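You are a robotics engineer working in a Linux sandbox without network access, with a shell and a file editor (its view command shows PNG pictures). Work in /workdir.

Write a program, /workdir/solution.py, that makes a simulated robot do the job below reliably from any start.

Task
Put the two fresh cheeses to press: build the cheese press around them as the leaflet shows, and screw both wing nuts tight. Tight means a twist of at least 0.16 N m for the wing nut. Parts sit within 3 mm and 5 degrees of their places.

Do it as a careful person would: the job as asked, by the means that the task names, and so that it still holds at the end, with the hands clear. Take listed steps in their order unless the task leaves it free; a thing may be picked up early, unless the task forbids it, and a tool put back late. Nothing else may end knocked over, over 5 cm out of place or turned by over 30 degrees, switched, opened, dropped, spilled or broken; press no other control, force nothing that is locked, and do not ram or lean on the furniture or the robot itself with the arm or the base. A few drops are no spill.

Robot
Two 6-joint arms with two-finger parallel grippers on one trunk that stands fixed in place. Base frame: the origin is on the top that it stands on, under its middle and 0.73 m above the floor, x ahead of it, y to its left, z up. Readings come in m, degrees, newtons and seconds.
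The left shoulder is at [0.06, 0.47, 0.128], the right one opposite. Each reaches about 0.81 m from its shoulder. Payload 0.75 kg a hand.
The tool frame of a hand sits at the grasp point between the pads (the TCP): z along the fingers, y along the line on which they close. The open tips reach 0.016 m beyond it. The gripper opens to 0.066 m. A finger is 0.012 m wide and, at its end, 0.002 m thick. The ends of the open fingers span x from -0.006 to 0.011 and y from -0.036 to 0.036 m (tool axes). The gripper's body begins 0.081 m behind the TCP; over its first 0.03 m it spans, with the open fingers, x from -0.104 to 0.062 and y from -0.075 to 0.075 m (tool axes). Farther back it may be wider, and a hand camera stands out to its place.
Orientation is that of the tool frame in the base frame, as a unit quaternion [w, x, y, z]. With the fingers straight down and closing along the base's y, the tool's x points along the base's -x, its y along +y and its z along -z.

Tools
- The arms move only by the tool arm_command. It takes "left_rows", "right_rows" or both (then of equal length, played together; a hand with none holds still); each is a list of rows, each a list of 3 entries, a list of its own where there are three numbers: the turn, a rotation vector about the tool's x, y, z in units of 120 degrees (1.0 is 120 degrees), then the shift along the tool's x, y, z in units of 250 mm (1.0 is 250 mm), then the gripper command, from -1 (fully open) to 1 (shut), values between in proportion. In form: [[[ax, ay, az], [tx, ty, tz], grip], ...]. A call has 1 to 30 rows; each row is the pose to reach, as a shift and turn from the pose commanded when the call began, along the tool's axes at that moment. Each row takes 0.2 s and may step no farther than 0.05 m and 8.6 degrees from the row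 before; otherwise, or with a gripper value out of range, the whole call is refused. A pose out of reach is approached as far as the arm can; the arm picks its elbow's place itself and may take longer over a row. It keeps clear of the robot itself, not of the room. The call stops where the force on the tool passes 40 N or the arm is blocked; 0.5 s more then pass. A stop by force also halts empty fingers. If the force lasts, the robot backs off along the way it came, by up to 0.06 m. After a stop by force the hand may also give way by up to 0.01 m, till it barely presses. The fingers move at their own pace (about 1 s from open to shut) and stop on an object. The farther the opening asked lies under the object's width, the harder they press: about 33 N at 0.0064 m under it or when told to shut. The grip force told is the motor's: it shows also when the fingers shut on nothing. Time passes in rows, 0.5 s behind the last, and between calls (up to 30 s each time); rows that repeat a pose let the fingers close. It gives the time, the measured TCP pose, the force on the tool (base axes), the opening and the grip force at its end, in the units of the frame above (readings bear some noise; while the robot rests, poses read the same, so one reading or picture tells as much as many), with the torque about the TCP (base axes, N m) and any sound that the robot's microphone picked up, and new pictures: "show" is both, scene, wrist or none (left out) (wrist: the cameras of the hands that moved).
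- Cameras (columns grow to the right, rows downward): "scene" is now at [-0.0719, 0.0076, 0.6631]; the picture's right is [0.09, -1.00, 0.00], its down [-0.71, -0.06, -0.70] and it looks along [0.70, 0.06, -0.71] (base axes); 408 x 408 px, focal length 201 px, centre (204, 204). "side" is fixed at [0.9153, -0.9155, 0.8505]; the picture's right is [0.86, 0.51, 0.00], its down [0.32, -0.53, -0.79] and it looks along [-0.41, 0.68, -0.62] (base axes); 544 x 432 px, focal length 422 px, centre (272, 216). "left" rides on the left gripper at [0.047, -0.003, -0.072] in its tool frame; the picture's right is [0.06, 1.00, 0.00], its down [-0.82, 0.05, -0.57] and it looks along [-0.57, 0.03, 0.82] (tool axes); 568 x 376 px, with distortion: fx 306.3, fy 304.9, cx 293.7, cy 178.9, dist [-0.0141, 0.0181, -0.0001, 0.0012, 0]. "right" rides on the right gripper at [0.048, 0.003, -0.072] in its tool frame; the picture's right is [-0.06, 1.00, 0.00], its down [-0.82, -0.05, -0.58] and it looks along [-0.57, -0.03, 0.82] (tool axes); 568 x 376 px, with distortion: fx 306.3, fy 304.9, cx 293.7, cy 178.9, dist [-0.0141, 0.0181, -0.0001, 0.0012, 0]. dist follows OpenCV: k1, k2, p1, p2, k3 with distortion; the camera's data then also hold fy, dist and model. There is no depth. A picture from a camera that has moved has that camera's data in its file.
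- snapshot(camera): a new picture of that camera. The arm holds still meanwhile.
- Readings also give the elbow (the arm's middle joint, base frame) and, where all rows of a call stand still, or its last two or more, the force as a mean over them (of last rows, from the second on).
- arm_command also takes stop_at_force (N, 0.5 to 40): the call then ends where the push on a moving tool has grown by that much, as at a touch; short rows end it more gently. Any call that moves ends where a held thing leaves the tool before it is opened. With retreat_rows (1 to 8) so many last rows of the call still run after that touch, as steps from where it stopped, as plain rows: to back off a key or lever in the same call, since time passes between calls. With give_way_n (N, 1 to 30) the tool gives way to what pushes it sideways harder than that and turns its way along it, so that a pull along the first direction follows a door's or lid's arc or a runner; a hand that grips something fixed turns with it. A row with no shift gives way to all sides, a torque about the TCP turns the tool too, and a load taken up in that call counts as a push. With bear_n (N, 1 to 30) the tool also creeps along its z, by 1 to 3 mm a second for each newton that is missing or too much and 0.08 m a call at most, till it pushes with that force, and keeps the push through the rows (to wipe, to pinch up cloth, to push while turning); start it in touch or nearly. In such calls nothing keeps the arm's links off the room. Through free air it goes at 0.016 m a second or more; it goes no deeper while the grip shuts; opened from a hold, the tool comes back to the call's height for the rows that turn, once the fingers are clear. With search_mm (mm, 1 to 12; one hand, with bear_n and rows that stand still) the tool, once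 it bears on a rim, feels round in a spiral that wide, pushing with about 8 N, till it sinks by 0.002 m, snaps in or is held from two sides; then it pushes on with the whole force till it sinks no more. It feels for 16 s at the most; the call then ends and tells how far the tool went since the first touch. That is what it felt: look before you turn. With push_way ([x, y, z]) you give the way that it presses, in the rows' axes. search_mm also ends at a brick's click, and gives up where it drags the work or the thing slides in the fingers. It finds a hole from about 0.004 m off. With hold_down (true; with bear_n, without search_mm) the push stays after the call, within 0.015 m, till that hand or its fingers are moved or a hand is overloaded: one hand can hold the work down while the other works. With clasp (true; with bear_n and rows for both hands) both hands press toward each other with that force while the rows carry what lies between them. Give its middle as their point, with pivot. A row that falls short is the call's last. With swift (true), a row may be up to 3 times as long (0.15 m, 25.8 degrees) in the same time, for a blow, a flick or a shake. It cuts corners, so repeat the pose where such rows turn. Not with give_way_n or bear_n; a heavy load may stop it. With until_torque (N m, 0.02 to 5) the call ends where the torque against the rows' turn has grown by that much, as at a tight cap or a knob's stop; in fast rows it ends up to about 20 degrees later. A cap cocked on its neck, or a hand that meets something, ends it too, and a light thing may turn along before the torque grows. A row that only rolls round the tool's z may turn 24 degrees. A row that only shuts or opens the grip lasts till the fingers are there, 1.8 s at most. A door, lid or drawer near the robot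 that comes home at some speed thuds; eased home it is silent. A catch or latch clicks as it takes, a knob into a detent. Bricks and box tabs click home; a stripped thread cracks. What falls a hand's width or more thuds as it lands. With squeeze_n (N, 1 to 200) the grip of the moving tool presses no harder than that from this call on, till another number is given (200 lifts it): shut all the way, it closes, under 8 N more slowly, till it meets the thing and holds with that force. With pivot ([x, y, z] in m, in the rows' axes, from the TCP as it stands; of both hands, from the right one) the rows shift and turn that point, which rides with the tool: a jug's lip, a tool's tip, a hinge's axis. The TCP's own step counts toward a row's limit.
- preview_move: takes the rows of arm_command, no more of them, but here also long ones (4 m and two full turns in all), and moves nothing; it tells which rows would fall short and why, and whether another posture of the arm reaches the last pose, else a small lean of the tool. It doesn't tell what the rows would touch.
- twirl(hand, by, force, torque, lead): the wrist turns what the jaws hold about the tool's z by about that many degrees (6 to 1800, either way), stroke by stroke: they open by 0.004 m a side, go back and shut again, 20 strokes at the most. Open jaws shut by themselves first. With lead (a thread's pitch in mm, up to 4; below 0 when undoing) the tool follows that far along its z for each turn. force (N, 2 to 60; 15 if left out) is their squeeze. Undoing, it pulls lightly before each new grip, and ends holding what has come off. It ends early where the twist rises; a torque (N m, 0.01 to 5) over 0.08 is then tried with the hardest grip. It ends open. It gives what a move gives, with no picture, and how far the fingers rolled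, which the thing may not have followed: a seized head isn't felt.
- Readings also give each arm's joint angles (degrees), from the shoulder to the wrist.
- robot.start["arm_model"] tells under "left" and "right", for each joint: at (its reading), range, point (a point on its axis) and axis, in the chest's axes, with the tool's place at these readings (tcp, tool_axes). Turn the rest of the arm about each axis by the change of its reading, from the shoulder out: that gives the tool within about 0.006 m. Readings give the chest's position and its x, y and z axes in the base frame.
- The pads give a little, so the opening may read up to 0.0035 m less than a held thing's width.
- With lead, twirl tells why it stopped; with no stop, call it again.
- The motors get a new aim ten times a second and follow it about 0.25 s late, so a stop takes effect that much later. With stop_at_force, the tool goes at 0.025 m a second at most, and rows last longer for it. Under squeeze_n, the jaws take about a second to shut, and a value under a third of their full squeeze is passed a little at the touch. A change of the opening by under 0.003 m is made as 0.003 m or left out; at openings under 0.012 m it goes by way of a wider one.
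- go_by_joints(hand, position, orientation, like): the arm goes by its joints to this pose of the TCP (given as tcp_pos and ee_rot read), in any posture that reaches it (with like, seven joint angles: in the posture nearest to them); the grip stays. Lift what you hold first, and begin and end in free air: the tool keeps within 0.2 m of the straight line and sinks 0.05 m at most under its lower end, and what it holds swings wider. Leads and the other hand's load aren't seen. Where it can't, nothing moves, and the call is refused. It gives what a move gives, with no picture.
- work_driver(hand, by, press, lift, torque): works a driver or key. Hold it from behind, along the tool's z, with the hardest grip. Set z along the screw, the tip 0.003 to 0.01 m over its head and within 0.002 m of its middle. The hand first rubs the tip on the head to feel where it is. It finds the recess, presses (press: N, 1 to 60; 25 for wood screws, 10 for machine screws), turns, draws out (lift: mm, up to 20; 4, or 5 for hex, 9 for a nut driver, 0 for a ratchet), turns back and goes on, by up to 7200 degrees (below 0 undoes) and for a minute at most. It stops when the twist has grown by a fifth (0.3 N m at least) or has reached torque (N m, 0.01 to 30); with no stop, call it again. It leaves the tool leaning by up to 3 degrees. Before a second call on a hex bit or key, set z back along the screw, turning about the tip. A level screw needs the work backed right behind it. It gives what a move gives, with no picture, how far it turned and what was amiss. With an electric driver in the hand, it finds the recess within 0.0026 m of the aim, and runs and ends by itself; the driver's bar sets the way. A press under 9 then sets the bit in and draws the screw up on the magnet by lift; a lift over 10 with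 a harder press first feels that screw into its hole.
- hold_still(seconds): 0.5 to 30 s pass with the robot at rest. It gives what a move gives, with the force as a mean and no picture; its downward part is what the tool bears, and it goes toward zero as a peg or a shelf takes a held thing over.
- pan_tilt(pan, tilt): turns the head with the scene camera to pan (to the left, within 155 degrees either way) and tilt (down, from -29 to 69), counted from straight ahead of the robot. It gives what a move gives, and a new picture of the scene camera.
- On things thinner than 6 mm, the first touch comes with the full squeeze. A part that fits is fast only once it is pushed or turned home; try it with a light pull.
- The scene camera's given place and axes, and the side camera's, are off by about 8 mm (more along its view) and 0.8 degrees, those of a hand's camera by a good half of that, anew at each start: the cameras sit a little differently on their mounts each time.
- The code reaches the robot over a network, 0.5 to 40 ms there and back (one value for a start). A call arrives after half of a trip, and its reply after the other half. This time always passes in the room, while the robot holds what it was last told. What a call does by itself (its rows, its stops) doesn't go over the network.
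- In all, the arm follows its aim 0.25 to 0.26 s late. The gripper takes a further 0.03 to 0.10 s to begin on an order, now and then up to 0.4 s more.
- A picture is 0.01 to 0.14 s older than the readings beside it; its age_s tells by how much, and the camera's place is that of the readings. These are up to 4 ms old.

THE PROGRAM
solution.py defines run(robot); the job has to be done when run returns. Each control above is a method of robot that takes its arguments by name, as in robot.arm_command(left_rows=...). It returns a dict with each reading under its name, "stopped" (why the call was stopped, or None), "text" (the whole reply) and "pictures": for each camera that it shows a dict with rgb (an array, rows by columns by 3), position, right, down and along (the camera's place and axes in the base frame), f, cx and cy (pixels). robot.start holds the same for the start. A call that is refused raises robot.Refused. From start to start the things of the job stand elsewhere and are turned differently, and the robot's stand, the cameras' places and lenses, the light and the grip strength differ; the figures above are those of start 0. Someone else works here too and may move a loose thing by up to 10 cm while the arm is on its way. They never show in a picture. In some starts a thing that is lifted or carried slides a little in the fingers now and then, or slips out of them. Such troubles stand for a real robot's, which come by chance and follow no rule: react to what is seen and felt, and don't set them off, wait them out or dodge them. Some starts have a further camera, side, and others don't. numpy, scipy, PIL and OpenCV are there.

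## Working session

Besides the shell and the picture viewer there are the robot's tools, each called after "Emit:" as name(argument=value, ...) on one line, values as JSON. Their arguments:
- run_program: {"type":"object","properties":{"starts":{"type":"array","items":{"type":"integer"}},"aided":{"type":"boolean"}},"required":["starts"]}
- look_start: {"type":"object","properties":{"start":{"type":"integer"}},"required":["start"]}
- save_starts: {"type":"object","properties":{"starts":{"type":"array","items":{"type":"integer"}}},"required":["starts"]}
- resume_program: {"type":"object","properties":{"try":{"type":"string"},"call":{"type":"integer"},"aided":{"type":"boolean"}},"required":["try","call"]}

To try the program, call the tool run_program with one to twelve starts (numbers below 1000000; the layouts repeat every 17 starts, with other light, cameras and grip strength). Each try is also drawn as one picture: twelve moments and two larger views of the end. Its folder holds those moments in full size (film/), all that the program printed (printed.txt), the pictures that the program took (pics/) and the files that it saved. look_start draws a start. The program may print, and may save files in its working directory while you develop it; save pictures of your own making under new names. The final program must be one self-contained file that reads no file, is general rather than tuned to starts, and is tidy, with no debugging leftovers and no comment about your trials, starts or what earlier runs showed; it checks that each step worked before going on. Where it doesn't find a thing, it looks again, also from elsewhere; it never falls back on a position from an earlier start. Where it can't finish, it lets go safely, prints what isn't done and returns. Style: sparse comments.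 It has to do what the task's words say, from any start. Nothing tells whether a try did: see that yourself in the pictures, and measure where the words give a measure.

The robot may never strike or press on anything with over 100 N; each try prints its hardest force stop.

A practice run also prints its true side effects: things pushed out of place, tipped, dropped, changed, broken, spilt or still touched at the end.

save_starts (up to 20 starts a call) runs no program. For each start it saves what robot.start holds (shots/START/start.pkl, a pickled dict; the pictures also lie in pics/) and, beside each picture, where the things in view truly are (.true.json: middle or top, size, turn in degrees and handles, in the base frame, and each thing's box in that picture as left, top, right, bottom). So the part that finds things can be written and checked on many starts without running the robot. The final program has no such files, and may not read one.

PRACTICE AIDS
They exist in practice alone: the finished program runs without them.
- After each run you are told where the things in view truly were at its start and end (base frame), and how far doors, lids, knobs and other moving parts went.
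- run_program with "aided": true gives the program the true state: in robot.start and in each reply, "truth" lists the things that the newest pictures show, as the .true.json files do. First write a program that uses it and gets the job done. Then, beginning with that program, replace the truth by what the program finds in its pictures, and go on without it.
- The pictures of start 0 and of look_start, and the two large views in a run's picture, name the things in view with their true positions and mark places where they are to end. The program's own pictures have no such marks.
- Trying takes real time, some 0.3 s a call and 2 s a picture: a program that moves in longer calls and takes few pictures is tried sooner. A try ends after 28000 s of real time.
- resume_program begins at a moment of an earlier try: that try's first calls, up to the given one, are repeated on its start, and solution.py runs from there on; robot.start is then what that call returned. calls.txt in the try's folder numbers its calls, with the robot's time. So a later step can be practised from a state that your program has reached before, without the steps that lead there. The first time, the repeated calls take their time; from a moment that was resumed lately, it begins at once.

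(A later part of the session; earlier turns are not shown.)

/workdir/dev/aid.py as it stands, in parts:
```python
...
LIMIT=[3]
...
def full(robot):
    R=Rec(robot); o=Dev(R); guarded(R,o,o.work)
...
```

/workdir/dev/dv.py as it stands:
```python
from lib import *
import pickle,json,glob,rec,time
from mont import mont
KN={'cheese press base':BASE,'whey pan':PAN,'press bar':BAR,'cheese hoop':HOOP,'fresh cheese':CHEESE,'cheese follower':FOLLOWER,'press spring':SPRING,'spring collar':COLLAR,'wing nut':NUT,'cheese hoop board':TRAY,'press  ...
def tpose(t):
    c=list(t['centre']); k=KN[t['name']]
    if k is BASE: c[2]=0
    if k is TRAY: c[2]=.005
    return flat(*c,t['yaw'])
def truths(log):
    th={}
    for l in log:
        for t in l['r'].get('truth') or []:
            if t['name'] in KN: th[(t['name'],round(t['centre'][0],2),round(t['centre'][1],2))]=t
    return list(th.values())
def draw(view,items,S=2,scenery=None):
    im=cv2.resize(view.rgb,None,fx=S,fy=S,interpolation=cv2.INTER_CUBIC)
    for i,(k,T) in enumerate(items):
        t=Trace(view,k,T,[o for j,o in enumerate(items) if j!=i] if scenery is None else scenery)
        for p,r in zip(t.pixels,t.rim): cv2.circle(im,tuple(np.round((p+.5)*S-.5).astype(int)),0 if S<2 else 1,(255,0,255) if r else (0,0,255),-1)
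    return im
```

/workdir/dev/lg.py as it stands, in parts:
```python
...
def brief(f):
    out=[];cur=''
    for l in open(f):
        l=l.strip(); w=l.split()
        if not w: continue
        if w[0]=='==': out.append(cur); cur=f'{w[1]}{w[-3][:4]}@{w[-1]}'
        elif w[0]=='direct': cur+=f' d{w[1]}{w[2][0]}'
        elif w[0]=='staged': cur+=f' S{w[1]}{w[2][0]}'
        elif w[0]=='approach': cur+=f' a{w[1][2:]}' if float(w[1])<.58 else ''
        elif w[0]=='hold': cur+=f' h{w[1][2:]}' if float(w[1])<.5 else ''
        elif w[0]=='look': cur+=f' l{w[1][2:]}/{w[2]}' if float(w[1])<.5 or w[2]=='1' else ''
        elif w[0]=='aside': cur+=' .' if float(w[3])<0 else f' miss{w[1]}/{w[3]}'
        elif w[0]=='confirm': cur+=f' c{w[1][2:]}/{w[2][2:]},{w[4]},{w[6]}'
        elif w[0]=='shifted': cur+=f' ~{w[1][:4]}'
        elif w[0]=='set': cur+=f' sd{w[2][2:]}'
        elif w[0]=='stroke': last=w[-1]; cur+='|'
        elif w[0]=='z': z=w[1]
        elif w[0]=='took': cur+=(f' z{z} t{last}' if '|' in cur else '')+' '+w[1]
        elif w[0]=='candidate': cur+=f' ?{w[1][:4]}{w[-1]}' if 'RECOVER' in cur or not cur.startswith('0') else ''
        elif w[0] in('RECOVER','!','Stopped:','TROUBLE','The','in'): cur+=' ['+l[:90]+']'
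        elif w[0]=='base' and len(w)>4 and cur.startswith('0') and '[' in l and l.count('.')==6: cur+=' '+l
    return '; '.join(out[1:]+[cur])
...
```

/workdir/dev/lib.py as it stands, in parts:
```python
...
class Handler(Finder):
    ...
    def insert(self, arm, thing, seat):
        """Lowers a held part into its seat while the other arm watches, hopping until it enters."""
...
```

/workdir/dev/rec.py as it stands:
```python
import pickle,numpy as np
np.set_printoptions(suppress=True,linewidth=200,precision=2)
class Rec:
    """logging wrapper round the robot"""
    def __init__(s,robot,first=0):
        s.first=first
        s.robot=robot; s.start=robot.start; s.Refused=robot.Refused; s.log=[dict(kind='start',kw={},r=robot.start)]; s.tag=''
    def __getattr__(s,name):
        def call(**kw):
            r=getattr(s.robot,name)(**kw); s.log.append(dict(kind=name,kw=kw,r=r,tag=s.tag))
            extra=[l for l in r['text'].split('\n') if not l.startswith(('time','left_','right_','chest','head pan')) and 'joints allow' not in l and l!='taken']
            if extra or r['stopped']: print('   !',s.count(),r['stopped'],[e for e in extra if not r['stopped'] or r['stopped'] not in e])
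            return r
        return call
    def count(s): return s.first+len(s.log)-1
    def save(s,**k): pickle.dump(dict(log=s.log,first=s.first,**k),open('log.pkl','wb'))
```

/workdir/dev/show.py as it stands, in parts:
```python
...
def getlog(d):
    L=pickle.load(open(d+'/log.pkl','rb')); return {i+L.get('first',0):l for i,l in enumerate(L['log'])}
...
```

```bash
cd /workdir/dev; export OMP_NUM_THREADS=1 OPENBLAS_NUM_THREADS=1; python - <<'E'
from show import *
log=getlog('/workdir/runs/039_start102')
for t in log[0]['r']['truth']:
    if 'collar' in t['name']: print({k:v for k,v in t.items() if k!='box'})
E
cat > /workdir/solution.py <<'E'
import sys
sys.path.insert(0, '/workdir/dev')
from aid import *
def run(robot):
    LIMIT[0] = 8
    full(robot)
E
sed -i "s/        elif w\[0\]=='approach':/        elif w[0]=='inspect': cur+=f' i{w[1][2:]}' if float(w[1])<.58 else ''\n        elif w[0]=='rejected': cur+=f' rej{w[1][:4]}'\n        elif w[0]=='approach':/" lg.py
```

```text
{'name': 'spring collar', 'centre': [0.506, -0.368, 0.012], 'size': [0.024, 0.024, 0.01], 'yaw': 7.0, 'tilt': 41, 'foot_top_z': [-0.002, 0.025]}
{'name': 'spring collar', 'centre': [0.588, -0.284, 0.015], 'size': [0.024, 0.024, 0.01], 'yaw': 89.0, 'tilt': 0, 'foot_top_z': [0.01, 0.02]}
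```

Emit:
run_program(starts=[128,129,135,123,124,126,130,133], aided=true)

```text
start 128: the program ran to its end; ended at 621 s after 238 calls; force stops 0; side effects: none; picture: runs/040_start128/film.png
truly, at the start (base frame, m): cheese press base middle [0.467, 0.076, 0.08], turned 79.0 degrees; whey pan middle [0.434, -0.349, 0.019], turned -90.0 degrees; press bar middle [0.53, -0.174, 0.019], turned -177.0 degrees; cheese hoop middle [0.54, 0.493, 0.03], turned -67.0 degrees; fresh cheese middle [0.499, 0.276, 0.025], turned -114.0 degrees; cheese follower middle [0.418, 0.346, 0.028], turned 31.0 degrees; press spring middle [0.64, -0.38, 0.015], turned -15.0 degrees; spring collar middle [0.655, -0.289, 0.015], turned 93.0 degrees; cheese hoop middle [0.654, 0.431, 0.034], turned 52.0 degrees; fresh cheese middle [0.669, 0.328, 0.025], turned 79.0 degrees; cheese follower middle [0.423, 0.453, 0.028], turned 136.0 degrees; press spring middle [0.596, -0.306, 0.025], turned -166.0 degrees; spring collar middle [0.517, -0.371, 0.015], turned -91.0 degrees; wing nut middle [0.613, -0.221, 0.018], turned 8.0 degrees; wing nut middle [0.459, -0.123, 0.008], turned -120.0 degrees; leaflet middle [0.243, -0.079, 0.133], turned 93.0 degrees
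truly, at the end (base frame, m): cheese press base middle [0.423, 0.034, 0.08], turned 88.0 degrees; whey pan middle [0.475, -0.287, 0.019], turned 180.0 degrees; press bar middle [0.53, -0.175, 0.019], turned -177.0 degrees; cheese hoop middle [0.54, 0.493, 0.03], turned -67.0 degrees; fresh cheese middle [0.499, 0.276, 0.025], turned -114.0 degrees; cheese follower middle [0.418, 0.346, 0.028], turned 31.0 degrees; press spring middle [0.64, -0.38, 0.015], turned -15.0 degrees; spring collar middle [0.655, -0.289, 0.015], turned 93.0 degrees; cheese hoop middle [0.654, 0.431, 0.034], turned 52.0 degrees; fresh cheese middle [0.669, 0.328, 0.025], turned 79.0 degrees; cheese follower middle [0.423, 0.453, 0.028], turned 136.0 degrees; press spring middle [0.596, -0.306, 0.025], turned -166.0 degrees; spring collar middle [0.517, -0.371, 0.015], turned -91.0 degrees; wing nut middle [0.611, -0.222, 0.018], turned 8.0 degrees; wing nut middle [0.459, -0.123, 0.008], turned -120.0 degrees; cheese hoop board middle [0.524, 0.354, 0.005], turned 90.0 degrees
.6  0.2  0. ]
   direct inf False
   staged 1.54 right 1 [ 240. -432.    9.]
   approach 0.74 [-0.2  0.1 -0.3  0.1  0.1  0. ]
   approach 0.71 [-0.1  0.  -0.3  0.  -0.1 -0. ]
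   width 2.4
   hold 0.65
   picked [ 3.7 -0.3  0.5  1.3 -1.8  0. ]
   ! 161 stopped in row 15 (right hand): the held thing left the tool; the commanded pose is now the measured one []
dev/lib.py", line 918, in send call 161
   RECOVER stopped in row 15 (right hand): the held thing left the tool; the commanded pose is now the measured one
   candidate whey pan [ 352.9 -399.2   15.5] 7.14 0.7 0.28 0.76
== 1 whey pan call 169
   inspect 0.70 1 [ 0.1  0.4 -0.4  0.   0.1  0. ]
   direct inf False
   staged 1.19 right 1 [ 240. -432.    9.]
   approach 0.79 [ 0.1 -0.2 -0.   0.  -0.1  0. ]
   approach 0.81 [ 0.1 -0.4  0.1  0.1 -0.1  0. ]
   width 2.4
   hold 0.72
   picked [-0.2 -0.3  1.2  0.4 -0.5  0.1]
   hold 0.57
   set down 0.83 [ 480.  -288.    18.4] [ 2.7 -0.3  0.6 -0.   0.4 -0.6]
   took 64s cpu 6s
== 1 whey pan call 187
   inspect 0.69 1 [-0.1  0.   0.2  0.2 -0.3 -0. ]
   direct inf False
   staged 1.55 right 1 [ 240. -432.    9.]
   approach 0.83 [0.1 0.  0.  0.  0.  0. ]
   approach 0.85 [0.1 0.  0.1 0.  0.  0. ]
   width 2.4
   hold 0.61
   picked [-1.6 -0.2  1.9  0.4 -0.1 -0.2]
   hold 0.63
   set down 0.81 [ 480.  -288.    18.3] [ 1.  -0.   0.4 -0.2  0.7 -0.3]
   took 47s cpu 6s
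== 1 whey pan call 201
   inspect 0.70 1 [-0.  -0.   0.2  0.2 -0.3  0. ]
   direct inf False
   staged 1.55 right 1 [ 240. -432.    9.]
   approach 0.83 [0.1 0.1 0.1 0.1 0.  0. ]
   approach 0.84 [ 0.1  0.   0.1  0.  -0.   0. ]
   width 2.4
   hold 0.62
   picked [-0.1 -0.2  0.8  1.3  0.4 -0. ]
   hold 0.67
      shifted whey pan [69.6 89.5 78.1] [ 9.8 -0.7  0.5  0.  -0.8 -1.6]
   set down 0.79 [ 240. -432.    9.] [ 8.8  1.4  0.5 -0.  -0.8 -1.6]
   took 58s cpu 6s
== 1 whey pan call 216
   inspect 0.66 1 [-0.2  0.  -0.1 -0.2  0.4 -0. ]
   direct inf False
   staged 1.56 right 1 [ 240. -432.    9.]
   approach 0.77 [-0.  0. -0. -0. -0.  0.]
   approach 0.79 [-0.   0.1 -0.  -0.  -0.  -0. ]
   width 2.4
   hold 0.49
   picked [ 2.4 -0.3  0.7  0.3 -5.4 -0.4]
   hold 0.62
   set down 0.84 [ 480.  -288.    18.3] [-2.5  0.7  0.6  0.1  0.4 -0.5]
   took 58s cpu 5s
Stopped: None. Not done: place a whey pan, place a hoop, place a hoop, place a cheese, place a cheese, place a follower, place a follower, place a bar, place a spring, place a spring, place a collar, place a collar, place a wing nut, place a wing nut

start 129: the program ran to its end; ended at 807 s after 316 calls; force stops 0; side effects: none; picture: runs/040_start129/film.png
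truly, at the start (base frame, m): cheese press base middle [0.49, -0.049, 0.08], turned -24.0 degrees; whey pan middle [0.381, -0.398, 0.019], turned 95.0 degrees; press bar middle [0.509, -0.275, 0.019], turned -177.0 degrees; cheese hoop middle [0.616, 0.388, 0.03], turned -2.0 degrees; fresh cheese middle [0.428, 0.114, 0.021], turned -122.0 degrees; cheese follower middle [0.51, 0.23, 0.028], turned 150.0 degrees; press spring middle [0.657, -0.459, 0.025], turned 91.0 degrees; spring collar middle [0.614, -0.477, 0.011], turned -126.0 degrees; cheese hoop middle [0.663, 0.21, 0.034], turned -55.0 degrees; fresh cheese middle [0.357, 0.329, 0.02], turned -99.0 degrees; cheese follower middle [0.483, 0.364, 0.028], turned 19.0 degrees; press spring middle [0.548, -0.47, 0.025], turned 86.0 degrees; spring collar middle [0.583, -0.417, 0.015], turned -67.0 degrees; wing nut middle [0.632, -0.337, 0.021], turned 93.0 degrees; wing nut middle [0.58, -0.339, 0.021], turned 93.0 degrees; leaflet middle [0.193, -0.141, 0.133], turned 94.0 degrees
truly, at the end (base frame, m): cheese press base middle [0.351, -0.062, 0.08], turned -86.0 degrees; whey pan middle [0.352, -0.063, 0.027], turned 94.0 degrees; press bar middle [0.509, -0.275, 0.019], turned -177.0 degrees; cheese hoop middle [0.349, -0.024, 0.046], turned -59.0 degrees; fresh cheese middle [0.359, -0.099, 0.041], turned -77.0 degrees; cheese follower middle [0.51, 0.23, 0.028], turned 150.0 degrees; press spring middle [0.657, -0.459, 0.025], turned 91.0 degrees; spring collar middle [0.614, -0.477, 0.011], turned -126.0 degrees; cheese hoop middle [0.36, -0.097, 0.048], turned -121.0 degrees; fresh cheese middle [0.236, 0.141, 0.015], turned 12.0 degrees; cheese follower middle [0.483, 0.364, 0.028], turned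 19.0 degrees; press spring middle [0.548, -0.47, 0.025], turned 86.0 degrees; spring collar middle [0.583, -0.417, 0.015], turned -67.0 degrees; wing nut middle [0.632, -0.337, 0.021], turned 93.0 degrees; wing nut middle [0.58, -0.339, 0.021], turned 93.0 degrees; press bar board middle [0.513, -0.355, 0.009], turned 93.0 degrees
all 216
   inspect 0.70 1 [-0.1  0.   0.1 -0.1  0.1  0. ]
   direct 1.91 left
   approach 0.99 [ 0.   0.   0.1 -0.  -0.   0. ]
   approach 0.98 [ 0.   0.   0.1 -0.  -0.   0. ]
   width 49.3
      shifted cheese [103.8 103.8 114. ] [ 0.5  0.2 -1.1  6.3  4.  -1.4]
   hold 0.94
   picked [ 0.  -0.4  1.1  4.4 -5.9  3.1]
/lib.py", line 1575, in insert call 225
   RECOVER the cheese cannot be put in as it is held
   hold 0.93
   set down 0.98 [240. 144.  15.] [-0.3  0.2  0.1  0.3  0.2  0. ]
== 5 cheese call 235
   inspect 0.71 1 [-0.3  0.2  0.1 -0.   0.   0. ]
   direct 1.48 left
   approach 0.98 [ 0.  -0.   0.1 -0.   0.   0. ]
   approach 0.98 [ 0.1 -0.   0.  -0.  -0.   0. ]
   width 49.6
   hold 0.92
   picked [-1.2 -0.3  1.   3.5 -5.2  1.3]
/lib.py", line 1575, in insert call 245
   RECOVER the cheese cannot be put in as it is held
   hold 0.94
   set down 0.99 [240. 144.  15.] [ 0.9 -2.1  0.   0.1  0.3  0. ]
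== 5 cheese call 256
   inspect 0.69 1 [-0.2  0.   0.   0.   0.1  0. ]
   direct 1.49 left
   approach 0.99 [ 0.  -0.   0.1 -0.   0.   0. ]
   approach 0.98 [ 0.  -0.   0.1 -0.  -0.   0. ]
   width 48.6
      shifted cheese [ 96.5  96.8 109.4] [-0.6  0.9 -1.3  7.7  2.8 -1.9]
   hold 0.89
   picked [-1.3 -0.5  0.9  4.9 -6.4  3.8]
/lib.py", line 1575, in insert call 265
   RECOVER the cheese cannot be put in as it is held
   hold 0.92
   set down 0.98 [240. 144.  15.] [ 0.5 -2.9  0.2  0.3  0.2  0. ]
== 5 cheese call 275
   inspect 0.69 1 [-0.3  0.1  0.   0.1  0.1  0. ]
   direct 1.47 left
   approach 0.99 [-0.  -0.1  0.1 -0.  -0.  -0. ]
   approach 0.98 [-0.  -0.   0.1  0.  -0.  -0. ]
   width 49.3
   hold 0.94
   picked [-1.2 -0.5  0.9  5.  -5.6  1.8]
/lib.py", line 1575, in insert call 284
   RECOVER the cheese cannot be put in as it is held
   hold 0.93
   set down 0.98 [240. 144.  15.] [ 0.9 -1.2  0.   0.2  0.1  0. ]
== 5 cheese call 294
   inspect 0.71 1 [-0.2  0.1  0.  -0.1  0.1  0. ]
   direct 1.48 left
   approach 0.99 [-0.  -0.   0.1 -0.   0.   0. ]
   approach 0.98 [ 0.  -0.   0.1  0.   0.  -0. ]
   width 48.6
      shifted cheese [ 99.   99.2 114.1] [ 0.4  0.4 -1.2  8.2  1.5 -1.6]
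   hold 0.92
   picked [-0.2 -0.6  1.1  5.5 -5.9  3.8]
Stopped: dev limit: the cheese cannot be put in as it is held. Not done: place a cheese, place a follower, place a follower, place a bar, place a spring, place a spring, place a collar, place a collar, place a wing nut, place a wing nut
   hold 0.92
   set down 0.98 [240. 144.  15.] [-0.3 -1.4  0.1  0.5  0.3  0. ]

start 135: the program ran to its end; ended at 1562 s after 674 calls; force stops 0; side effects: none; picture: runs/040_start135/film.png
truly, at the start (base frame, m): cheese press base middle [0.484, 0.079, 0.08], turned 5.0 degrees; whey pan middle [0.462, -0.39, 0.017], turned 108.0 degrees; press bar middle [0.525, -0.17, 0.019], turned -180.0 degrees; cheese hoop middle [0.62, 0.487, 0.03], turned -73.0 degrees; fresh cheese middle [0.501, 0.253, 0.025], turned -131.0 degrees; cheese follower middle [0.419, 0.329, 0.028], turned -154.0 degrees; press spring middle [0.599, -0.401, 0.01], turned -2.0 degrees; spring collar middle [0.645, -0.29, 0.015], turned 90.0 degrees; cheese hoop middle [0.59, 0.389, 0.034], turned -178.0 degrees; fresh cheese middle [0.502, 0.444, 0.025], turned 86.0 degrees; cheese follower middle [0.4, 0.455, 0.028], turned 98.0 degrees; press spring middle [0.582, -0.298, 0.025], turned -113.0 degrees; spring collar middle [0.655, -0.357, 0.015], turned -124.0 degrees; wing nut middle [0.667, -0.249, 0.017], turned 171.0 degrees; wing nut middle [0.533, -0.216, 0.018], turned 173.0 degrees; leaflet middle [0.198, -0.06, 0.133], turned 79.0 degrees
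truly, at the end (base frame, m): cheese press base middle [0.406, 0.033, 0.08], turned 79.0 degrees; whey pan middle [0.406, 0.033, 0.027], turned -101.0 degrees; press bar middle [0.406, 0.033, 0.101], turned -101.0 degrees; cheese hoop middle [0.413, 0.072, 0.046], turned -63.0 degrees; fresh cheese middle [0.399, -0.006, 0.041], turned 137.0 degrees; cheese follower middle [0.398, -0.005, 0.074], turned -13.0 degrees; press spring middle [0.386, -0.069, 0.125], turned -147.0 degrees; spring collar middle [0.425, 0.133, 0.145], turned 125.0 degrees; cheese hoop middle [0.398, -0.006, 0.046], turned 137.0 degrees; fresh cheese middle [0.415, 0.073, 0.041], turned 51.0 degrees; cheese follower middle [0.414, 0.072, 0.074], turned 153.0 degrees; press spring middle [0.425, 0.131, 0.125], turned -133.0 degrees; spring collar middle [0.386, -0.068, 0.145], turned -24.0 degrees; wing nut middle [0.667, -0.25, 0.017], turned 171.0 degrees; wing nut middle [0.332, -0.335, 0.008], turned -15.0 degrees; cheese hoop board middle [0.515, 0.349, 0.005], turned 87.0 degrees
581
   inspect 0.91 1 [-0. -0.  0.  0. -0.  0.]
   direct 10.93 right
   staged 3.39 right 2 [410.5  32.8 115.2]
   approach 0.90 [ 0.  0. -0. -0.  0. -0.]
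   approach 0.90 [ 0.   0.1 -0.  -0.1  0.  -0. ]
   width 22.8
   hold 0.93
   picked [-0.5  0.   0.1 -0.2  0.6  0.1]
   hold 0.96
   set down 0.70 [410.5  32.8 115.2] [-0.7  0.8 -0.9 -0.4 -0.9  0. ]
   took 61s cpu 6s
== 11 collar call 597
   inspect 0.80 1 [-0.4 -0.5  0.6 -0.   0.3 -0. ]
   direct 1.08 left
   approach 0.88 [-0.   0.  -0.1 -0.1  0.1 -0. ]
   approach 0.76 [-0.1  0.  -0.2 -0.1  0.   0. ]
   width 22.4
   hold 0.81
   picked [ 0.1 -0.3 -0.1  3.6 -0.9  1.4]
   hold 0.79
      base [92.6 31.9]
      base [96.2 16.2 95.7 29.1]
      look 0.80 2 [-0.3  1.5  7.   0.1  0.3  0. ]
   hover [ 0.3  0.1  4.  -0.1 -0.1  0.1] [-47.  15.  81.  12.  68. 137.]
   probe 0 [ 0.7 -0.7 -6.1 -0.  -0.  -0.2]
      base [86.9 29.5 91.5 13.7]
      look 0.86 2 [ 0.7 -0.8 -8.1 -1.3 -1.1 -0.4]
   aside 1.1 above -4.7
   down  [ 0.1  0.8  0.4  0.2 -0.3 -0.4]
      base [92.1 39.2 89.3 45.  89.2 14.8]
   confirm 0.76 0.79 aside 0.4 height -0.1 [-0.1  0.4 -0.1  0.   0.   0. ] [-0.2  0.3 -0.2 -0.9  1.5 -0. ]
   took 89s cpu 6s
== 12 collar call 626
   inspect 0.86 1 [ 0.  0.  0.  0. -0.  0.]
   direct 1.27 right
   approach 0.93 [-0.  0. -0.  0. -0.  0.]
   approach 0.90 [ 0.  0. -0.  0. -0.  0.]
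   width 22.4
   hold 0.83
   picked [-0.6 -0.2  0.5  1.1 -3.1  0.4]
   hold 0.79
      base [83.5 29.8]
      base [87.1 12.  90.1 20.1]
      look 0.85 2 [ 1.3 -0.   6.3  0.2 -0.4 -0. ]
   hover [-0.  -0.3  1.9 -0.   0.1 -0.1] [ 46.  17.  79.  13.  64. 145.]
   probe 0 [ 0.8  0.6 -4.9  0.  -0.  -0.1]
      base [66.9 31.7 93.6 10.1]
      look 0.81 2 [ 0.9  1.3 -4.7  2.6 -2.1 -0.6]
   aside 1.6 above -1.0
   down  [ 0.4 -0.1  0.2 -0.1 -0.5  0.2]
      base [92.9 22.5 84.9 29.  86.8 11.1]
   confirm 0.75 0.76 aside 0.3 height 0.1 [ 0.3  0.   0.1 -0.   0.  -0. ] [0.3 0.1 0.2 0.5 0.2 0. ]
   took 110s cpu 5s
== 13 wing nut call 650
   inspect 0.57 1 [-0.   0.  -0.  -0.1 -0.1  0. ]
   direct 8.64 right
   approach 0.57 [ 0.  -0.   0.   0.  -0.1 -0. ]
   approach 0.54 [ 0.  -0.   0.   0.1 -0.2 -0. ]
   width 10.9
      shifted wing nut [60.8 60.3 77.3] [-1.2  1.   0.6  1.   1.8 -4.6]
   hold 0.63
   picked [ 1.1 -0.9 -1.1  3.8  2.6  2.9]
Stopped: dev limit: the wing nut cannot be put in as it is held. Not done: place a wing nut, place a wing nut
   hold 0.67
   set down 0.55 [ 336. -336.    8.] [-0.6  0.2  1.3  1.  -3.5  2.3]

start 123: the program ran to its end; ended at 740 s after 363 calls; force stops 0; side effects: cp tray is still touched; picture: runs/040_start123/film.png
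truly, at the start (base frame, m): cheese press base middle [0.431, -0.056, 0.08], turned 114.0 degrees; whey pan middle [0.451, -0.408, 0.019], turned -173.0 degrees; press bar middle [0.49, -0.277, 0.019], turned -173.0 degrees; cheese hoop middle [0.641, 0.121, 0.032], turned -159.0 degrees; fresh cheese middle [0.548, 0.187, 0.025], turned -144.0 degrees; cheese follower middle [0.427, 0.2, 0.028], turned 90.0 degrees; press spring middle [0.63, -0.431, 0.025], turned 97.0 degrees; spring collar middle [0.624, -0.381, 0.015], turned 97.0 degrees; cheese hoop middle [0.68, 0.357, 0.03], turned 114.0 degrees; fresh cheese middle [0.533, 0.365, 0.025], turned -134.0 degrees; cheese follower middle [0.474, 0.276, 0.028], turned 154.0 degrees; press spring middle [0.53, -0.496, 0.009], turned 10.0 degrees; spring collar middle [0.573, -0.387, 0.015], turned 97.0 degrees; wing nut middle [0.592, -0.482, 0.008], turned 58.0 degrees; wing nut middle [0.566, -0.336, 0.021], turned 97.0 degrees; leaflet middle [0.183, 0.002, 0.133], turned 97.0 degrees
truly, at the end (base frame, m): cheese press base middle [0.378, -0.032, 0.08], turned 95.0 degrees; whey pan middle [0.354, -0.428, 0.242], turned -178.0 degrees; press bar middle [0.49, -0.277, 0.019], turned -173.0 degrees; cheese hoop middle [0.641, 0.121, 0.032], turned -159.0 degrees; fresh cheese middle [0.548, 0.187, 0.025], turned -144.0 degrees; cheese follower middle [0.427, 0.2, 0.028], turned 90.0 degrees; press spring middle [0.63, -0.431, 0.025], turned 97.0 degrees; spring collar middle [0.624, -0.381, 0.015], turned 97.0 degrees; cheese hoop middle [0.68, 0.357, 0.03], turned 114.0 degrees; fresh cheese middle [0.533, 0.365, 0.025], turned -134.0 degrees; cheese follower middle [0.474, 0.276, 0.028], turned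 154.0 degrees; press spring middle [0.53, -0.496, 0.009], turned 10.0 degrees; spring collar middle [0.573, -0.387, 0.015], turned 97.0 degrees; wing nut middle [0.592, -0.482, 0.008], turned 58.0 degrees; wing nut middle [0.566, -0.336, 0.021], turned 97.0 degrees; press bar board middle [0.5, -0.356, 0.009], turned 97.0 degrees
1.8  0.4 -0.3 -0.1]
   aside 1.2 above 4.8
   hover [-0.6 -0.2  2.9 -0.1 -0.  -0.1] [ 51.  24.  97.  26.  39. 120.]
   probe 0.0 [ 0.   2.5 -0.6  0.8 -0.3 -0.1]
      base [90.   2.9 63.7 50.9]
      look 0.66 2 [ 0.1  2.9 -1.   0.  -0.9 -0.1]
   aside 3.0 above 2.1
   hover [-0.1  0.1  4.2  0.  -0.  -0. ] [ 51.  24.  98.  27.  39. 118.]
   probe 0.0 [ 0.3  2.3  0.9  0.8 -0.5 -0.1]
      base [90.8  2.9 63.4 50.7]
      look 0.66 2 [ 0.3  2.2  1.  -0.5 -0.2 -0.1]
   aside 2.3 above 4.1
   hover [ 0.6 -0.2  4.6  0.1 -0.1 -0.2] [ 50.  24.  99.  30.  38. 116.]
   probe 0.0 [ 0.1  2.7 -0.8  0.8 -0.5 -0.2]
      base [92.1  8.6 59.5 48. ]
      look 0.65 2 [ 0.1  2.9 -1.4 -0.1 -0.6 -0. ]
   aside 3.0 above 1.5
/lib.py", line 1612, in insert call 313
   RECOVER the whey pan does not go in
      shifted whey pan [55.6 57.8 87.3] [ 0.  -0.   2.1  1.3 21.2 -0.4]
   hold 0.73
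      shifted whey pan [85.2 91.4 87.8] [ 3.6  0.2  0.7 -0.4 -0.  -0.4]
   set down 0.82 [ 240. -432.    9.] [ 5.9 -0.   0.5 -0.2 -0.2 -0.4]
== 1 whey pan call 327
   inspect 0.65 1 [ 0.2 -0.1  0.1  0.1 -0.  -0. ]
   direct 0.77 right
   approach 0.80 [-0.1  0.1  0.  -0.1  0.   0. ]
   approach 0.83 [-0.1  0.   0.  -0.1  0.   0. ]
   width 2.2
      shifted whey pan [77.  85.9 88.7] [-3.5  0.3  6.2 -0.4 -1.2  0.1]
   hold 0.68
   picked [ 4.4  0.3 -4.9 -0.1 -2.1 -0.1]
/lib.py", line 1575, in insert call 336
   RECOVER the whey pan cannot be put in as it is held
      shifted whey pan [69.1 68.  85.9] [ 0.1 -0.2 -2.  -0.2  8.8 -0.9]
   hold 0.69
      shifted whey pan [77.3 86.9 80.2] [ 4.2  0.3  0.5 -0.1 -0.2  0. ]
   set down 0.79 [ 240. -432.    9.] [ 5.4  0.2  0.7 -0.3 -0.1  0. ]
== 1 whey pan call 345
   inspect 0.64 1 [ 0.2 -0.1  0.   0.2 -0.1 -0. ]
   direct 0.76 right
   approach 0.79 [-0.   0.   0.  -0.1 -0.   0. ]
   approach 0.82 [-0.1  0.   0.1 -0.1  0.   0. ]
   width 2.2
      shifted whey pan [77.9 83.7 85.1] [-3.5  0.4  6.5 -0.3 -1.3  0. ]
   hold 0.66
   picked [ 4.5  0.4 -5.6 -0.3 -1.8 -0.1]
/lib.py", line 1575, in insert call 353
   RECOVER the whey pan cannot be put in as it is held
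lib.py", line 1653, in staging call 357
   RECOVER the whey pan cannot be put down as it is held
Stopped: dev limit: the whey pan cannot be put down as it is held. Not done: place a whey pan, place a hoop, place a hoop, place a cheese, place a cheese, place a follower, place a follower, place a bar, place a spring, place a spring, place a collar, place a collar, place a wing nut, place a wing nut

start 124: the program ran to its end; ended at 1615 s after 768 calls; force stops 0; side effects: none; picture: runs/040_start124/film.png
truly, at the start (base frame, m): cheese press base middle [0.476, -0.056, 0.08], turned -26.0 degrees; whey pan middle [0.436, -0.448, 0.019], turned 91.0 degrees; press bar middle [0.479, -0.261, 0.019], turned -179.0 degrees; cheese hoop middle [0.386, 0.373, 0.03], turned 68.0 degrees; fresh cheese middle [0.588, 0.167, 0.025], turned -66.0 degrees; cheese follower middle [0.426, 0.193, 0.028], turned 86.0 degrees; press spring middle [0.532, -0.463, 0.025], turned 102.0 degrees; spring collar middle [0.554, -0.383, 0.015], turned 94.0 degrees; cheese hoop middle [0.653, 0.335, 0.034], turned 31.0 degrees; fresh cheese middle [0.506, 0.292, 0.025], turned -173.0 degrees; cheese follower middle [0.432, 0.293, 0.028], turned 86.0 degrees; press spring middle [0.664, -0.438, 0.025], turned 99.0 degrees; spring collar middle [0.51, -0.39, 0.015], turned 103.0 degrees; wing nut middle [0.637, -0.369, 0.018], turned 120.0 degrees; wing nut middle [0.495, -0.205, 0.008], turned -164.0 degrees; leaflet middle [0.188, 0.027, 0.133], turned 82.0 degrees
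truly, at the end (base frame, m): cheese press base middle [0.38, -0.026, 0.08], turned -95.0 degrees; whey pan middle [0.381, -0.026, 0.027], turned 85.0 degrees; press bar middle [0.38, -0.026, 0.101], turned -95.0 degrees; cheese hoop middle [0.377, -0.065, 0.046], turned -101.0 degrees; fresh cheese middle [0.378, -0.066, 0.041], turned -99.0 degrees; cheese follower middle [0.376, -0.064, 0.074], turned -9.0 degrees; press spring middle [0.389, 0.073, 0.125], turned -132.0 degrees; spring collar middle [0.37, -0.128, 0.145], turned 123.0 degrees; cheese hoop middle [0.385, 0.014, 0.046], turned -19.0 degrees; fresh cheese middle [0.385, 0.014, 0.041], turned -108.0 degrees; cheese follower middle [0.386, 0.014, 0.074], turned -57.0 degrees; press spring middle [0.371, -0.129, 0.125], turned 55.0 degrees; spring collar middle [0.39, 0.074, 0.145], turned -156.0 degrees; wing nut middle [0.37, -0.128, 0.162], turned 140.0 degrees; wing nut middle [0.39, 0.075, 0.162], turned -150.0 degrees; press bar board middle [0.525, -0.35, 0.009], turned 90.0 degrees
nut [47.1 50.6 77.1] [-0.2 -1.1  0.7 12.   6.   0.2]
   inspect 0.69 1 [-0.5 -1.2  1.1 12.   6.   0.3]
   direct inf False
   staged 8.97 right 2 [ 288.  -240.     8.1]
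   approach 0.76 [ 0.8  0.2 -0.6 -0.6  0.2 -0.3]
   approach 0.70 [ 0.8  0.1 -0.3 -0.7  0.5 -0.2]
   width 10.4
   hold 0.69
   picked [ 0.5  0.1 -2.7 -1.8  0.4  0.5]
   hold 0.67
   set down 0.76 [ 288.  -240.     8.1] [ 1.1  1.   1.2  1.9 -0.7  0.5]
   took 63s cpu 5s
== 14 wing nut call 614
   inspect 0.58 1 [-0.5 -0.1 -0.3 -0.2 -0.5 -0.1]
   direct 5.22 right
   approach 0.61 [ 0.2 -0.  -0.4 -0.3 -0.1 -0. ]
   approach 0.60 [ 0.3  0.  -0.6 -0.5 -0.1 -0. ]
   width 10.6
   hold 0.75
   picked [-1.1 -0.4  0.5  1.3  1.2  1.6]
   hold 0.63
      base [90.  18.3]
      base [87.5 10.6 87.2  9.4]
      look 0.71 2 [-0.6 -0.2  6.9  0.4  0.6 -0.2]
   hover [ 0.3 -0.7  2.9  0.   0.2 -0.1] [  66.    2.  115.  -67.   46. -128.]
   probe 0 [ 0.5  0.2 -2.6  0.  -0.1 -0. ]
      base [85.6  7.9 94.3  8.8]
      look 0.63 2 [-0.   0.5 -2.2 -0.1 -0.4  0. ]
   aside 0.5 above -0.9
      base [91.4 12.  91.1 18.4 89.   8.8]
   confirm 0.69 0.70 aside 0.6 height 0.3 [-0.3  0.5  0.3 -0.  -0.1 -0.5] [-0.3  0.5  0.4 -0.2 -0.7 -0.7]
   took 101s cpu 5s
== 14 wing nut call 642
   approach 0.73 [-0.1  0.1  0.   0.  -0.  -0. ]
   approach 0.75 [-0.   0.2  0.   0.  -0.  -0. ]
   stroke 85 [5.]
   z 168.4 merit 0.72 0.02 [-2.2  1.1 -1.2  0.4  0.3  0.4]
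   stroke 189 [8. 4.]
   z 167.8 merit 0.68 0.02 [-2.4  0.6 -1.   0.4  0.1  0.3]
   stroke 170 [5.]
   z 167.2 merit 0.72 0.02 [-1.5  0.7 -0.4  0.6  0.2  0.4]
   stroke 180 [5.]
   z 166.6 merit 0.72 0.02 [-0.3  1.5  0.4  0.7  0.2  1.2]
   stroke 179 [5.]
   z 165.8 merit 0.72 0.02 [-0.7  1.1 -1.5  0.5  0.1  0.7]
   stroke 180 [5.]
   z 165.3 merit 0.71 0.02 [-0.3  0.3 -2.1  0.2  0.2  1.2]
   stroke 181 [6. 3.]
   z 164.8 merit 0.70 0.02 [-0.7  1.1  0.4  0.6 -0.   1. ]
   stroke 179 [-0.]
   z 164.1 merit 0.73 0.02 [-0.1  1.4 -0.6  0.9 -0.1  0.4]
   stroke 181 [4. 3.]
   z 163.5 merit 0.71 0.02 [-0.8  0.2 -1.1  0.3  0.3  0.8]
   stroke 179 [4.]
   z 163.0 merit 0.69 0.02 [-0.7  0.1 -1.2  0.4  0.3  1.1]
   stroke 179 [6. 8. 4. 4. 6. 5. 4.]
   z 162.5 merit 0.72 0.02 [-0.3  0.8 -1.9  0.6  0.1  2. ]
   stroke 181 [ 5.  5.  3. 10.  6.  6.  8.]
   z 161.5 merit 0.69 0.02 [-0.6  0.6 -2.   0.2  0.2  0.9]
   stroke 86 [-0.  5.  5.  6.  8. 18. 26.]
   z 161.3 merit 0.73 0.02 [ 1.   0.8 -0.5  0.2  0.1  0.8]
   took 283s cpu 8s
The press is built and both wing nuts are tight.

start 126: the program ran to its end; ended at 1863 s after 816 calls; force stops 0; side effects: none; picture: runs/040_start126/film.png
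truly, at the start (base frame, m): cheese press base middle [0.429, 0.048, 0.08], turned 91.0 degrees; whey pan middle [0.47, -0.295, 0.019], turned 180.0 degrees; press bar middle [0.525, -0.17, 0.019], turned 180.0 degrees; cheese hoop middle [0.606, 0.275, 0.034], turned -162.0 degrees; fresh cheese middle [0.496, 0.247, 0.025], turned 63.0 degrees; cheese follower middle [0.42, 0.264, 0.028], turned 94.0 degrees; press spring middle [0.665, -0.367, 0.025], turned -144.0 degrees; spring collar middle [0.645, -0.29, 0.015], turned 90.0 degrees; cheese hoop middle [0.664, 0.467, 0.03], turned -175.0 degrees; fresh cheese middle [0.504, 0.424, 0.025], turned -20.0 degrees; cheese follower middle [0.369, 0.406, 0.028], turned -17.0 degrees; press spring middle [0.542, -0.4, 0.009], turned 178.0 degrees; spring collar middle [0.593, -0.29, 0.015], turned 90.0 degrees; wing nut middle [0.472, -0.375, 0.009], turned -156.0 degrees; wing nut middle [0.593, -0.238, 0.021], turned 90.0 degrees; leaflet middle [0.208, 0.105, 0.133], turned 81.0 degrees
truly, at the end (base frame, m): cheese press base middle [0.396, 0.034, 0.08], turned 81.0 degrees; whey pan middle [0.397, 0.033, 0.027], turned -99.0 degrees; press bar middle [0.397, 0.034, 0.101], turned -99.0 degrees; cheese hoop middle [0.391, -0.006, 0.046], turned 165.0 degrees; fresh cheese middle [0.392, -0.005, 0.041], turned 29.0 degrees; cheese follower middle [0.392, -0.006, 0.074], turned -37.0 degrees; press spring middle [0.382, -0.067, 0.125], turned -151.0 degrees; spring collar middle [0.382, -0.067, 0.145], turned 114.0 degrees; cheese hoop middle [0.404, 0.072, 0.046], turned 179.0 degrees; fresh cheese middle [0.405, 0.071, 0.041], turned 98.0 degrees; cheese follower middle [0.403, 0.072, 0.074], turned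 43.0 degrees; press spring middle [0.412, 0.133, 0.125], turned 140.0 degrees; spring collar middle [0.412, 0.134, 0.145], turned 87.0 degrees; wing nut middle [0.412, 0.134, 0.162], turned 28.0 degrees; wing nut middle [0.381, -0.067, 0.162], turned 164.0 degrees; cheese hoop board middle [0.512, 0.351, 0.005], turned 94.0 degrees
5.3 0.29 0.17 0.31
   candidate wing nut [396.4  73.  119.2] 179.51 0.13 0.1 0.16
   candidate wing nut [414.9  29.4 118.3] 0.14 0.13 -0.04 0.12
   candidate wing nut [406.3  84.7 119.3] 179.54 0.17 0.09 0.2
   candidate wing nut [392.3 -62.7 120.2] 0.26 0.48 0.0 0.48
   candidate wing nut [ 726.5 -171.2    8.2] 89.98 0.19 0.16 0.24
   candidate wing nut [398.7  75.6 119.3] 179.62 0.13 0.08 0.16
   candidate wing nut [ 598.2 -242.2   19.9] 0.12 0.51 0.19 0.56
== 14 wing nut call 655
   inspect 0.73 1 [-0.6  2.2  0.1 -0.2 -0.1  1.6]
   direct 0.55 right
   approach 0.66 [-0.7 -0.   0.3  0.1  0.   0.2]
   approach 0.77 [-0.7 -0.1  0.3  0.2  0.2  0.1]
   width 39.9
   hold 0.78
   picked [-1.4 -0.2  1.1  1.4 -1.   0.6]
   hold 0.76
      base [83.5 25.9]
      base [69.9 18.1 76.4 18.6]
      look 0.71 2 [ 0.4 -0.9  6.8 -0.1 -0.4  0. ]
   hover [ 0.1  0.1  2.1 -0.  -0.  -0.1] [ 46.  20.  72.  13.  72. 142.]
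   probe 0.0 [-0.2 -0.3 -2.   0.2 -0.1 -0.1]
      base [86.1 17.4 73.1 16.3]
      look 0.77 2 [-0.3  0.4 -2.2  0.3  1.2 -0. ]
   aside 0.5 above -0.9
      base [71.6 39.8 92.2 22.1 81.4 16.3]
   confirm 0.71 0.71 aside 0.5 height 0.0 [-0.2  0.5  0.   0.   0.   0.3] [-0.2  0.5  0.1  0.7  0.2  0.2]
   took 63s cpu 5s
== 14 wing nut call 683
   approach 0.72 [-0. -0.  0.  0. -0. -0.]
   approach 0.71 [ 0.  0.  0.  0. -0. -0.]
   stroke 121 [6.]
   z 168.4 merit 0.73 0.02 [-1.4  0.1 -2.7  0.   0.4  0.7]
   stroke 180 [5.]
   z 167.9 merit 0.72 0.02 [-1.8 -0.1 -1.2  0.1  0.4  0.8]
   stroke 179 [5.]
   z 167.5 merit 0.73 0.02 [-2.2  0.1  0.7  0.5  0.4  0.7]
   stroke 179 [4.]
   z 166.9 merit 0.70 0.02 [-2.4 -0.2 -0.7  0.1  0.7  1.4]
   stroke 181 [4. 5.]
   z 166.4 merit 0.70 0.02 [-1.1  1.3 -0.6  0.5  0.1  0.7]
   stroke 189 [8. 4.]
   z 165.7 merit 0.70 0.02 [-0.6 -0.4 -1.4  0.2  0.4  1.3]
   stroke 179 [8. 5.]
   z 165.2 merit 0.71 0.02 [-1.  -0.6 -1.1 -0.1  0.4  2.1]
   stroke 172 [5.]
   z 164.5 merit 0.68 0.02 [-2.  -0.6  1.4  0.2  0.3  1. ]
   stroke 180 [6.]
   z 163.7 merit 0.67 0.02 [-1.7 -0.8  0.1  0.2  0.1  0.7]
   stroke 180 [6.]
   z 163.3 merit 0.76 0.02 [-0.5 -0.3 -1.8  0.1  0.5  1. ]
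   stroke 180 [5. 1. 3. 8. 6. 3. 6.]
   z 162.5 merit 0.69 0.02 [-1.2  0.2 -4.8 -0.2  0.4  1.6]
   stroke 180 [5. 4. 5. 6. 6. 6. 4.]
   z 162.0 merit 0.74 0.02 [-2.4  0.4 -1.8  0.5  0.3  1.2]
   stroke 69 [ 6.  2.  8.  5. 15. 23. 28.]
   z 161.7 merit 0.67 0.02 [ 1.1  1.3 -1.   0.4 -0.3  1.4]
   took 276s cpu 8s
The press is built and both wing nuts are tight.

start 130: the program ran to its end; ended at 840 s after 303 calls; force stops 0; side effects: none; picture: runs/040_start130/film.png
truly, at the start (base frame, m): cheese press base middle [0.494, -0.031, 0.08], turned 174.0 degrees; whey pan middle [0.47, -0.395, 0.019], turned -180.0 degrees; press bar middle [0.521, -0.238, 0.019], turned -17.0 degrees; cheese hoop middle [0.646, 0.196, 0.034], turned 128.0 degrees; fresh cheese middle [0.516, 0.207, 0.025], turned 137.0 degrees; cheese follower middle [0.44, 0.153, 0.028], turned 167.0 degrees; press spring middle [0.639, -0.314, 0.025], turned -145.0 degrees; spring collar middle [0.616, -0.484, 0.005], turned -43.0 degrees; cheese hoop middle [0.626, 0.35, 0.034], turned -5.0 degrees; fresh cheese middle [0.399, 0.35, 0.025], turned -180.0 degrees; cheese follower middle [0.355, 0.273, 0.024], turned -1.0 degrees; press spring middle [0.465, -0.495, 0.009], turned 0.0 degrees; spring collar middle [0.39, -0.316, 0.015], turned 119.0 degrees; wing nut middle [0.626, -0.397, 0.018], turned 135.0 degrees; wing nut middle [0.593, -0.338, 0.021], turned 90.0 degrees; leaflet middle [0.179, -0.071, 0.133], turned 90.0 degrees
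truly, at the end (base frame, m): cheese press base middle [0.355, -0.028, 0.08], turned 90.0 degrees; whey pan middle [0.355, -0.027, 0.027], turned 90.0 degrees; press bar middle [0.521, -0.238, 0.019], turned -17.0 degrees; cheese hoop middle [0.356, -0.067, 0.046], turned -180.0 degrees; fresh cheese middle [0.526, 0.44, 0.025], turned 147.0 degrees; cheese follower middle [0.461, 0.372, 0.028], turned 178.0 degrees; press spring middle [0.639, -0.314, 0.025], turned -145.0 degrees; spring collar middle [0.616, -0.484, 0.005], turned -43.0 degrees; cheese hoop middle [0.355, 0.012, 0.046], turned 50.0 degrees; fresh cheese middle [0.385, 0.558, 0.025], turned -169.0 degrees; cheese follower middle [0.354, 0.281, 0.018], turned 14.0 degrees; press spring middle [0.465, -0.495, 0.009], turned 0.0 degrees; spring collar middle [0.39, -0.316, 0.015], turned 119.0 degrees; wing nut middle [0.625, -0.395, 0.018], turned 135.0 degrees; wing nut middle [0.593, -0.338, 0.021], turned 90.0 degrees; cheese hoop board middle [0.525, 0.485, 0.005], turned 107.0 degrees
   base [92.9 19.5]
      base [77.9 32.2 94.5 16.8]
      look 0.74 2 [-3.8 -1.8  6.2  0.2 -0.  -0.5]
   hover [-4.6 -0.2  3.1  0.3  0.6 -0.1] [ -59.   35.   73.  -11.   44. -156.]
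   probe 0 [ 0.9 -0.2 -3.5 -0.4 -0.1 -0.2]
      base [94.8 14.3 72.3 37.5]
      look 0.73 2 [ 0.6 -0.3 -3.3 -0.1  0.2 -0.1]
   aside 0.7 above -0.9
      base [89.1 20.6 81.2 42.9 75.7 35.4]
   confirm 0.64 0.64 aside 0.6 height 0.5 [ 0.6  0.3  0.4 -0.2  0.1  0. ] [ 0.6  0.3  0.4 -0.3  0.3  0. ]
   took 122s cpu 7s
== 3 hoop call 223
   inspect 0.06 1 [ 0.  0.  0.  0. -0.  0.]
lib.py", line 1493, in inspect call 225
   RECOVER a hoop is not where it should be
   candidate hoop [661.6 528.5  30.2] 90.05 0.24 0.01 0.24
   candidate hoop [599.5 548.3  30.9] 89.88 0.47 0.29 0.56
   candidate hoop [732.1 518.5  30.5] 90.56 0.35 0.21 0.41
== 3 hoop call 235
   inspect 0.04 1 [ 0.  0.  0. -0.  0.  0.]
lib.py", line 1493, in inspect call 236
   RECOVER a hoop is not where it should be
   candidate hoop [657.8 608.6  30.7] 89.26 0.22 0.02 0.22
   candidate hoop [609.1 601.2  33.4] 0.33 0.83 0.85 0.84
== 3 hoop call 244
   inspect 0.93 1 [ 0.  -0.1  0.1 -0.1 -0.   0. ]
   direct 1.66 left
   approach 0.80 [-0.  -0.1  0.  -0.   0.  -0. ]
   approach 0.78 [ 0.1  0.   0.1 -0.  -0.  -0. ]
   width 59.7
   hold 0.74
   picked [-1.   0.  -0.2 -0.3 -0.3 -0.1]
   hold 0.64
      base [84.  38.8]
      base [72.5 47.7 86.2 37.1]
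      look 0.69 2 [-0.4 -0.7  6.7 -0.4 -0.2  0.2]
   hover [-0.5 -0.6  3.6 -0.2  0.   0.2] [-65.  44.  54.  21.  85.  83.]
   probe 0.0 [-0.  -0.4 -2.9 -0.3 -0.2 -0. ]
      base [86.5 34.5 80.6 47.5]
      look 0.75 2 [-0.2 -0.2 -3.8 -0.3  0.1  0.1]
   aside 0.3 above -1.2
      base [88.6 35.7 88.1 39.5 76.7 52.5]
   confirm 0.67 0.67 aside 0.2 height 0.1 [-0.2 -0.1  0.   0.  -0.   0. ] [-0.2 -0.1  0.2  0.  -0.  -0. ]
   took 98s cpu 5s
== 4 cheese call 271
   inspect 0.00 1 [-0. -0. -0.  0. -0. -0.]
lib.py", line 1493, in inspect call 273
   RECOVER a cheese is not where it should be
   candidate cheese [465.6 354.1  32.7] 89.9 0.4 0.01 0.41
   candidate cheese [680.3 192.6  34.3] 90.01 0.23 -0.02 0.23
   candidate cheese [533.  453.5  21. ] 3.38 0.79 0.59 0.86
== 4 cheese call 293
   inspect 0.04 1 [ 0.  0.  0. -0.  0.  0.]
Stopped: dev limit: a cheese is not where it should be. Not done: place a cheese, place a cheese, place a follower, place a follower, place a bar, place a spring, place a spring, place a collar, place a collar, place a wing nut, place a wing nut

start 133: the program ran to its end; ended at 1773 s after 778 calls; force stops 1, the hardest at 48 N; side effects: none; picture: runs/040_start133/film.png
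truly, at the start (base frame, m): cheese press base middle [0.492, 0.06, 0.08], turned 27.0 degrees; whey pan middle [0.47, -0.295, 0.019], turned 180.0 degrees; press bar middle [0.445, -0.137, 0.019], turned 161.0 degrees; cheese hoop middle [0.62, 0.287, 0.034], turned 86.0 degrees; fresh cheese middle [0.517, 0.314, 0.025], turned -71.0 degrees; cheese follower middle [0.413, 0.332, 0.028], turned -108.0 degrees; press spring middle [0.645, -0.34, 0.025], turned 90.0 degrees; spring collar middle [0.528, -0.378, 0.011], turned -134.0 degrees; cheese hoop middle [0.679, 0.399, 0.034], turned -24.0 degrees; fresh cheese middle [0.508, 0.46, 0.025], turned -73.0 degrees; cheese follower middle [0.374, 0.425, 0.026], turned 116.0 degrees; press spring middle [0.603, -0.315, 0.025], turned -125.0 degrees; spring collar middle [0.416, -0.377, 0.011], turned 167.0 degrees; wing nut middle [0.593, -0.378, 0.009], turned -111.0 degrees; wing nut middle [0.597, -0.218, 0.018], turned -4.0 degrees; leaflet middle [0.192, 0.106, 0.133], turned 87.0 degrees
truly, at the end (base frame, m): cheese press base middle [0.388, 0.059, 0.08], turned 78.0 degrees; whey pan middle [0.388, 0.058, 0.027], turned -102.0 degrees; press bar middle [0.387, 0.058, 0.101], turned 78.0 degrees; cheese hoop middle [0.38, 0.02, 0.046], turned 34.0 degrees; fresh cheese middle [0.381, 0.02, 0.041], turned -158.0 degrees; cheese follower middle [0.38, 0.02, 0.074], turned 6.0 degrees; press spring middle [0.367, -0.04, 0.125], turned 130.0 degrees; spring collar middle [0.367, -0.042, 0.145], turned 39.0 degrees; cheese hoop middle [0.397, 0.097, 0.046], turned -43.0 degrees; fresh cheese middle [0.398, 0.097, 0.041], turned 108.0 degrees; cheese follower middle [0.398, 0.096, 0.074], turned -134.0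 degrees; press spring middle [0.409, 0.158, 0.125], turned -119.0 degrees; spring collar middle [0.409, 0.158, 0.145], turned -57.0 degrees; wing nut middle [0.367, -0.041, 0.162], turned 70.0 degrees; wing nut middle [0.409, 0.159, 0.162], turned -172.0 degrees; cheese hoop board middle [0.526, 0.344, 0.005], turned 86.0 degrees
o far: 1, the hardest at 48 N']
   ! 739 None ['stops so far: 1, the hardest at 48 N']
   ! 740 None ['stops so far: 1, the hardest at 48 N']
   ! 741 None ['stops so far: 1, the hardest at 48 N']
   ! 742 None ['stops so far: 1, the hardest at 48 N']
   stroke 180 [0. 4. 3. 7. 2. 5. 1.]
   ! 743 None ['stops so far: 1, the hardest at 48 N']
   ! 744 None ['stops so far: 1, the hardest at 48 N']
   z 162.4 merit 0.77 0.02 [-0.8  0.5  0.2  0.4  0.1  1.5]
   ! 745 None ['stops so far: 1, the hardest at 48 N']
   ! 746 None ['stops so far: 1, the hardest at 48 N']
   ! 747 None ['stops so far: 1, the hardest at 48 N']
   ! 748 None ['stops so far: 1, the hardest at 48 N']
   ! 749 None ['stops so far: 1, the hardest at 48 N']
   ! 750 None ['stops so far: 1, the hardest at 48 N']
   ! 751 None ['stops so far: 1, the hardest at 48 N']
   ! 752 None ['stops so far: 1, the hardest at 48 N']
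   ! 753 None ['stops so far: 1, the hardest at 48 N']
   ! 754 None ['stops so far: 1, the hardest at 48 N']
   ! 755 None ['stops so far: 1, the hardest at 48 N']
   ! 756 None ['stops so far: 1, the hardest at 48 N']
   ! 757 None ['stops so far: 1, the hardest at 48 N']
   ! 758 None ['stops so far: 1, the hardest at 48 N']
   ! 759 None ['stops so far: 1, the hardest at 48 N']
   ! 760 None ['stops so far: 1, the hardest at 48 N']
   ! 761 None ['stops so far: 1, the hardest at 48 N']
   ! 762 None ['stops so far: 1, the hardest at 48 N']
   ! 763 None ['stops so far: 1, the hardest at 48 N']
   ! 764 None ['stops so far: 1, the hardest at 48 N']
   ! 765 None ['stops so far: 1, the hardest at 48 N']
   ! 766 None ['stops so far: 1, the hardest at 48 N']
   ! 767 None ['stops so far: 1, the hardest at 48 N']
   ! 768 None ['stops so far: 1, the hardest at 48 N']
   ! 769 None ['stops so far: 1, the hardest at 48 N']
   ! 770 None ['stops so far: 1, the hardest at 48 N']
   ! 771 None ['stops so far: 1, the hardest at 48 N']
   ! 772 None ['stops so far: 1, the hardest at 48 N']
   stroke 161 [ 6.  5.  2.  7. 18. 20. 28.]
   ! 773 None ['stops so far: 1, the hardest at 48 N']
   ! 774 None ['stops so far: 1, the hardest at 48 N']
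   z 161.4 merit 0.68 0.02 [ 0.  -1.   0.3  0.  -0.3  0.4]
   ! 775 None ['stops so far: 1, the hardest at 48 N']
   took 267s cpu 8s
   ! 776 None ['stops so far: 1, the hardest at 48 N']
   ! 777 None ['stops so far: 1, the hardest at 48 N']
   ! 778 None ['stops so far: 1, the hardest at 48 N']
The press is built and both wing nuts are tight.
```

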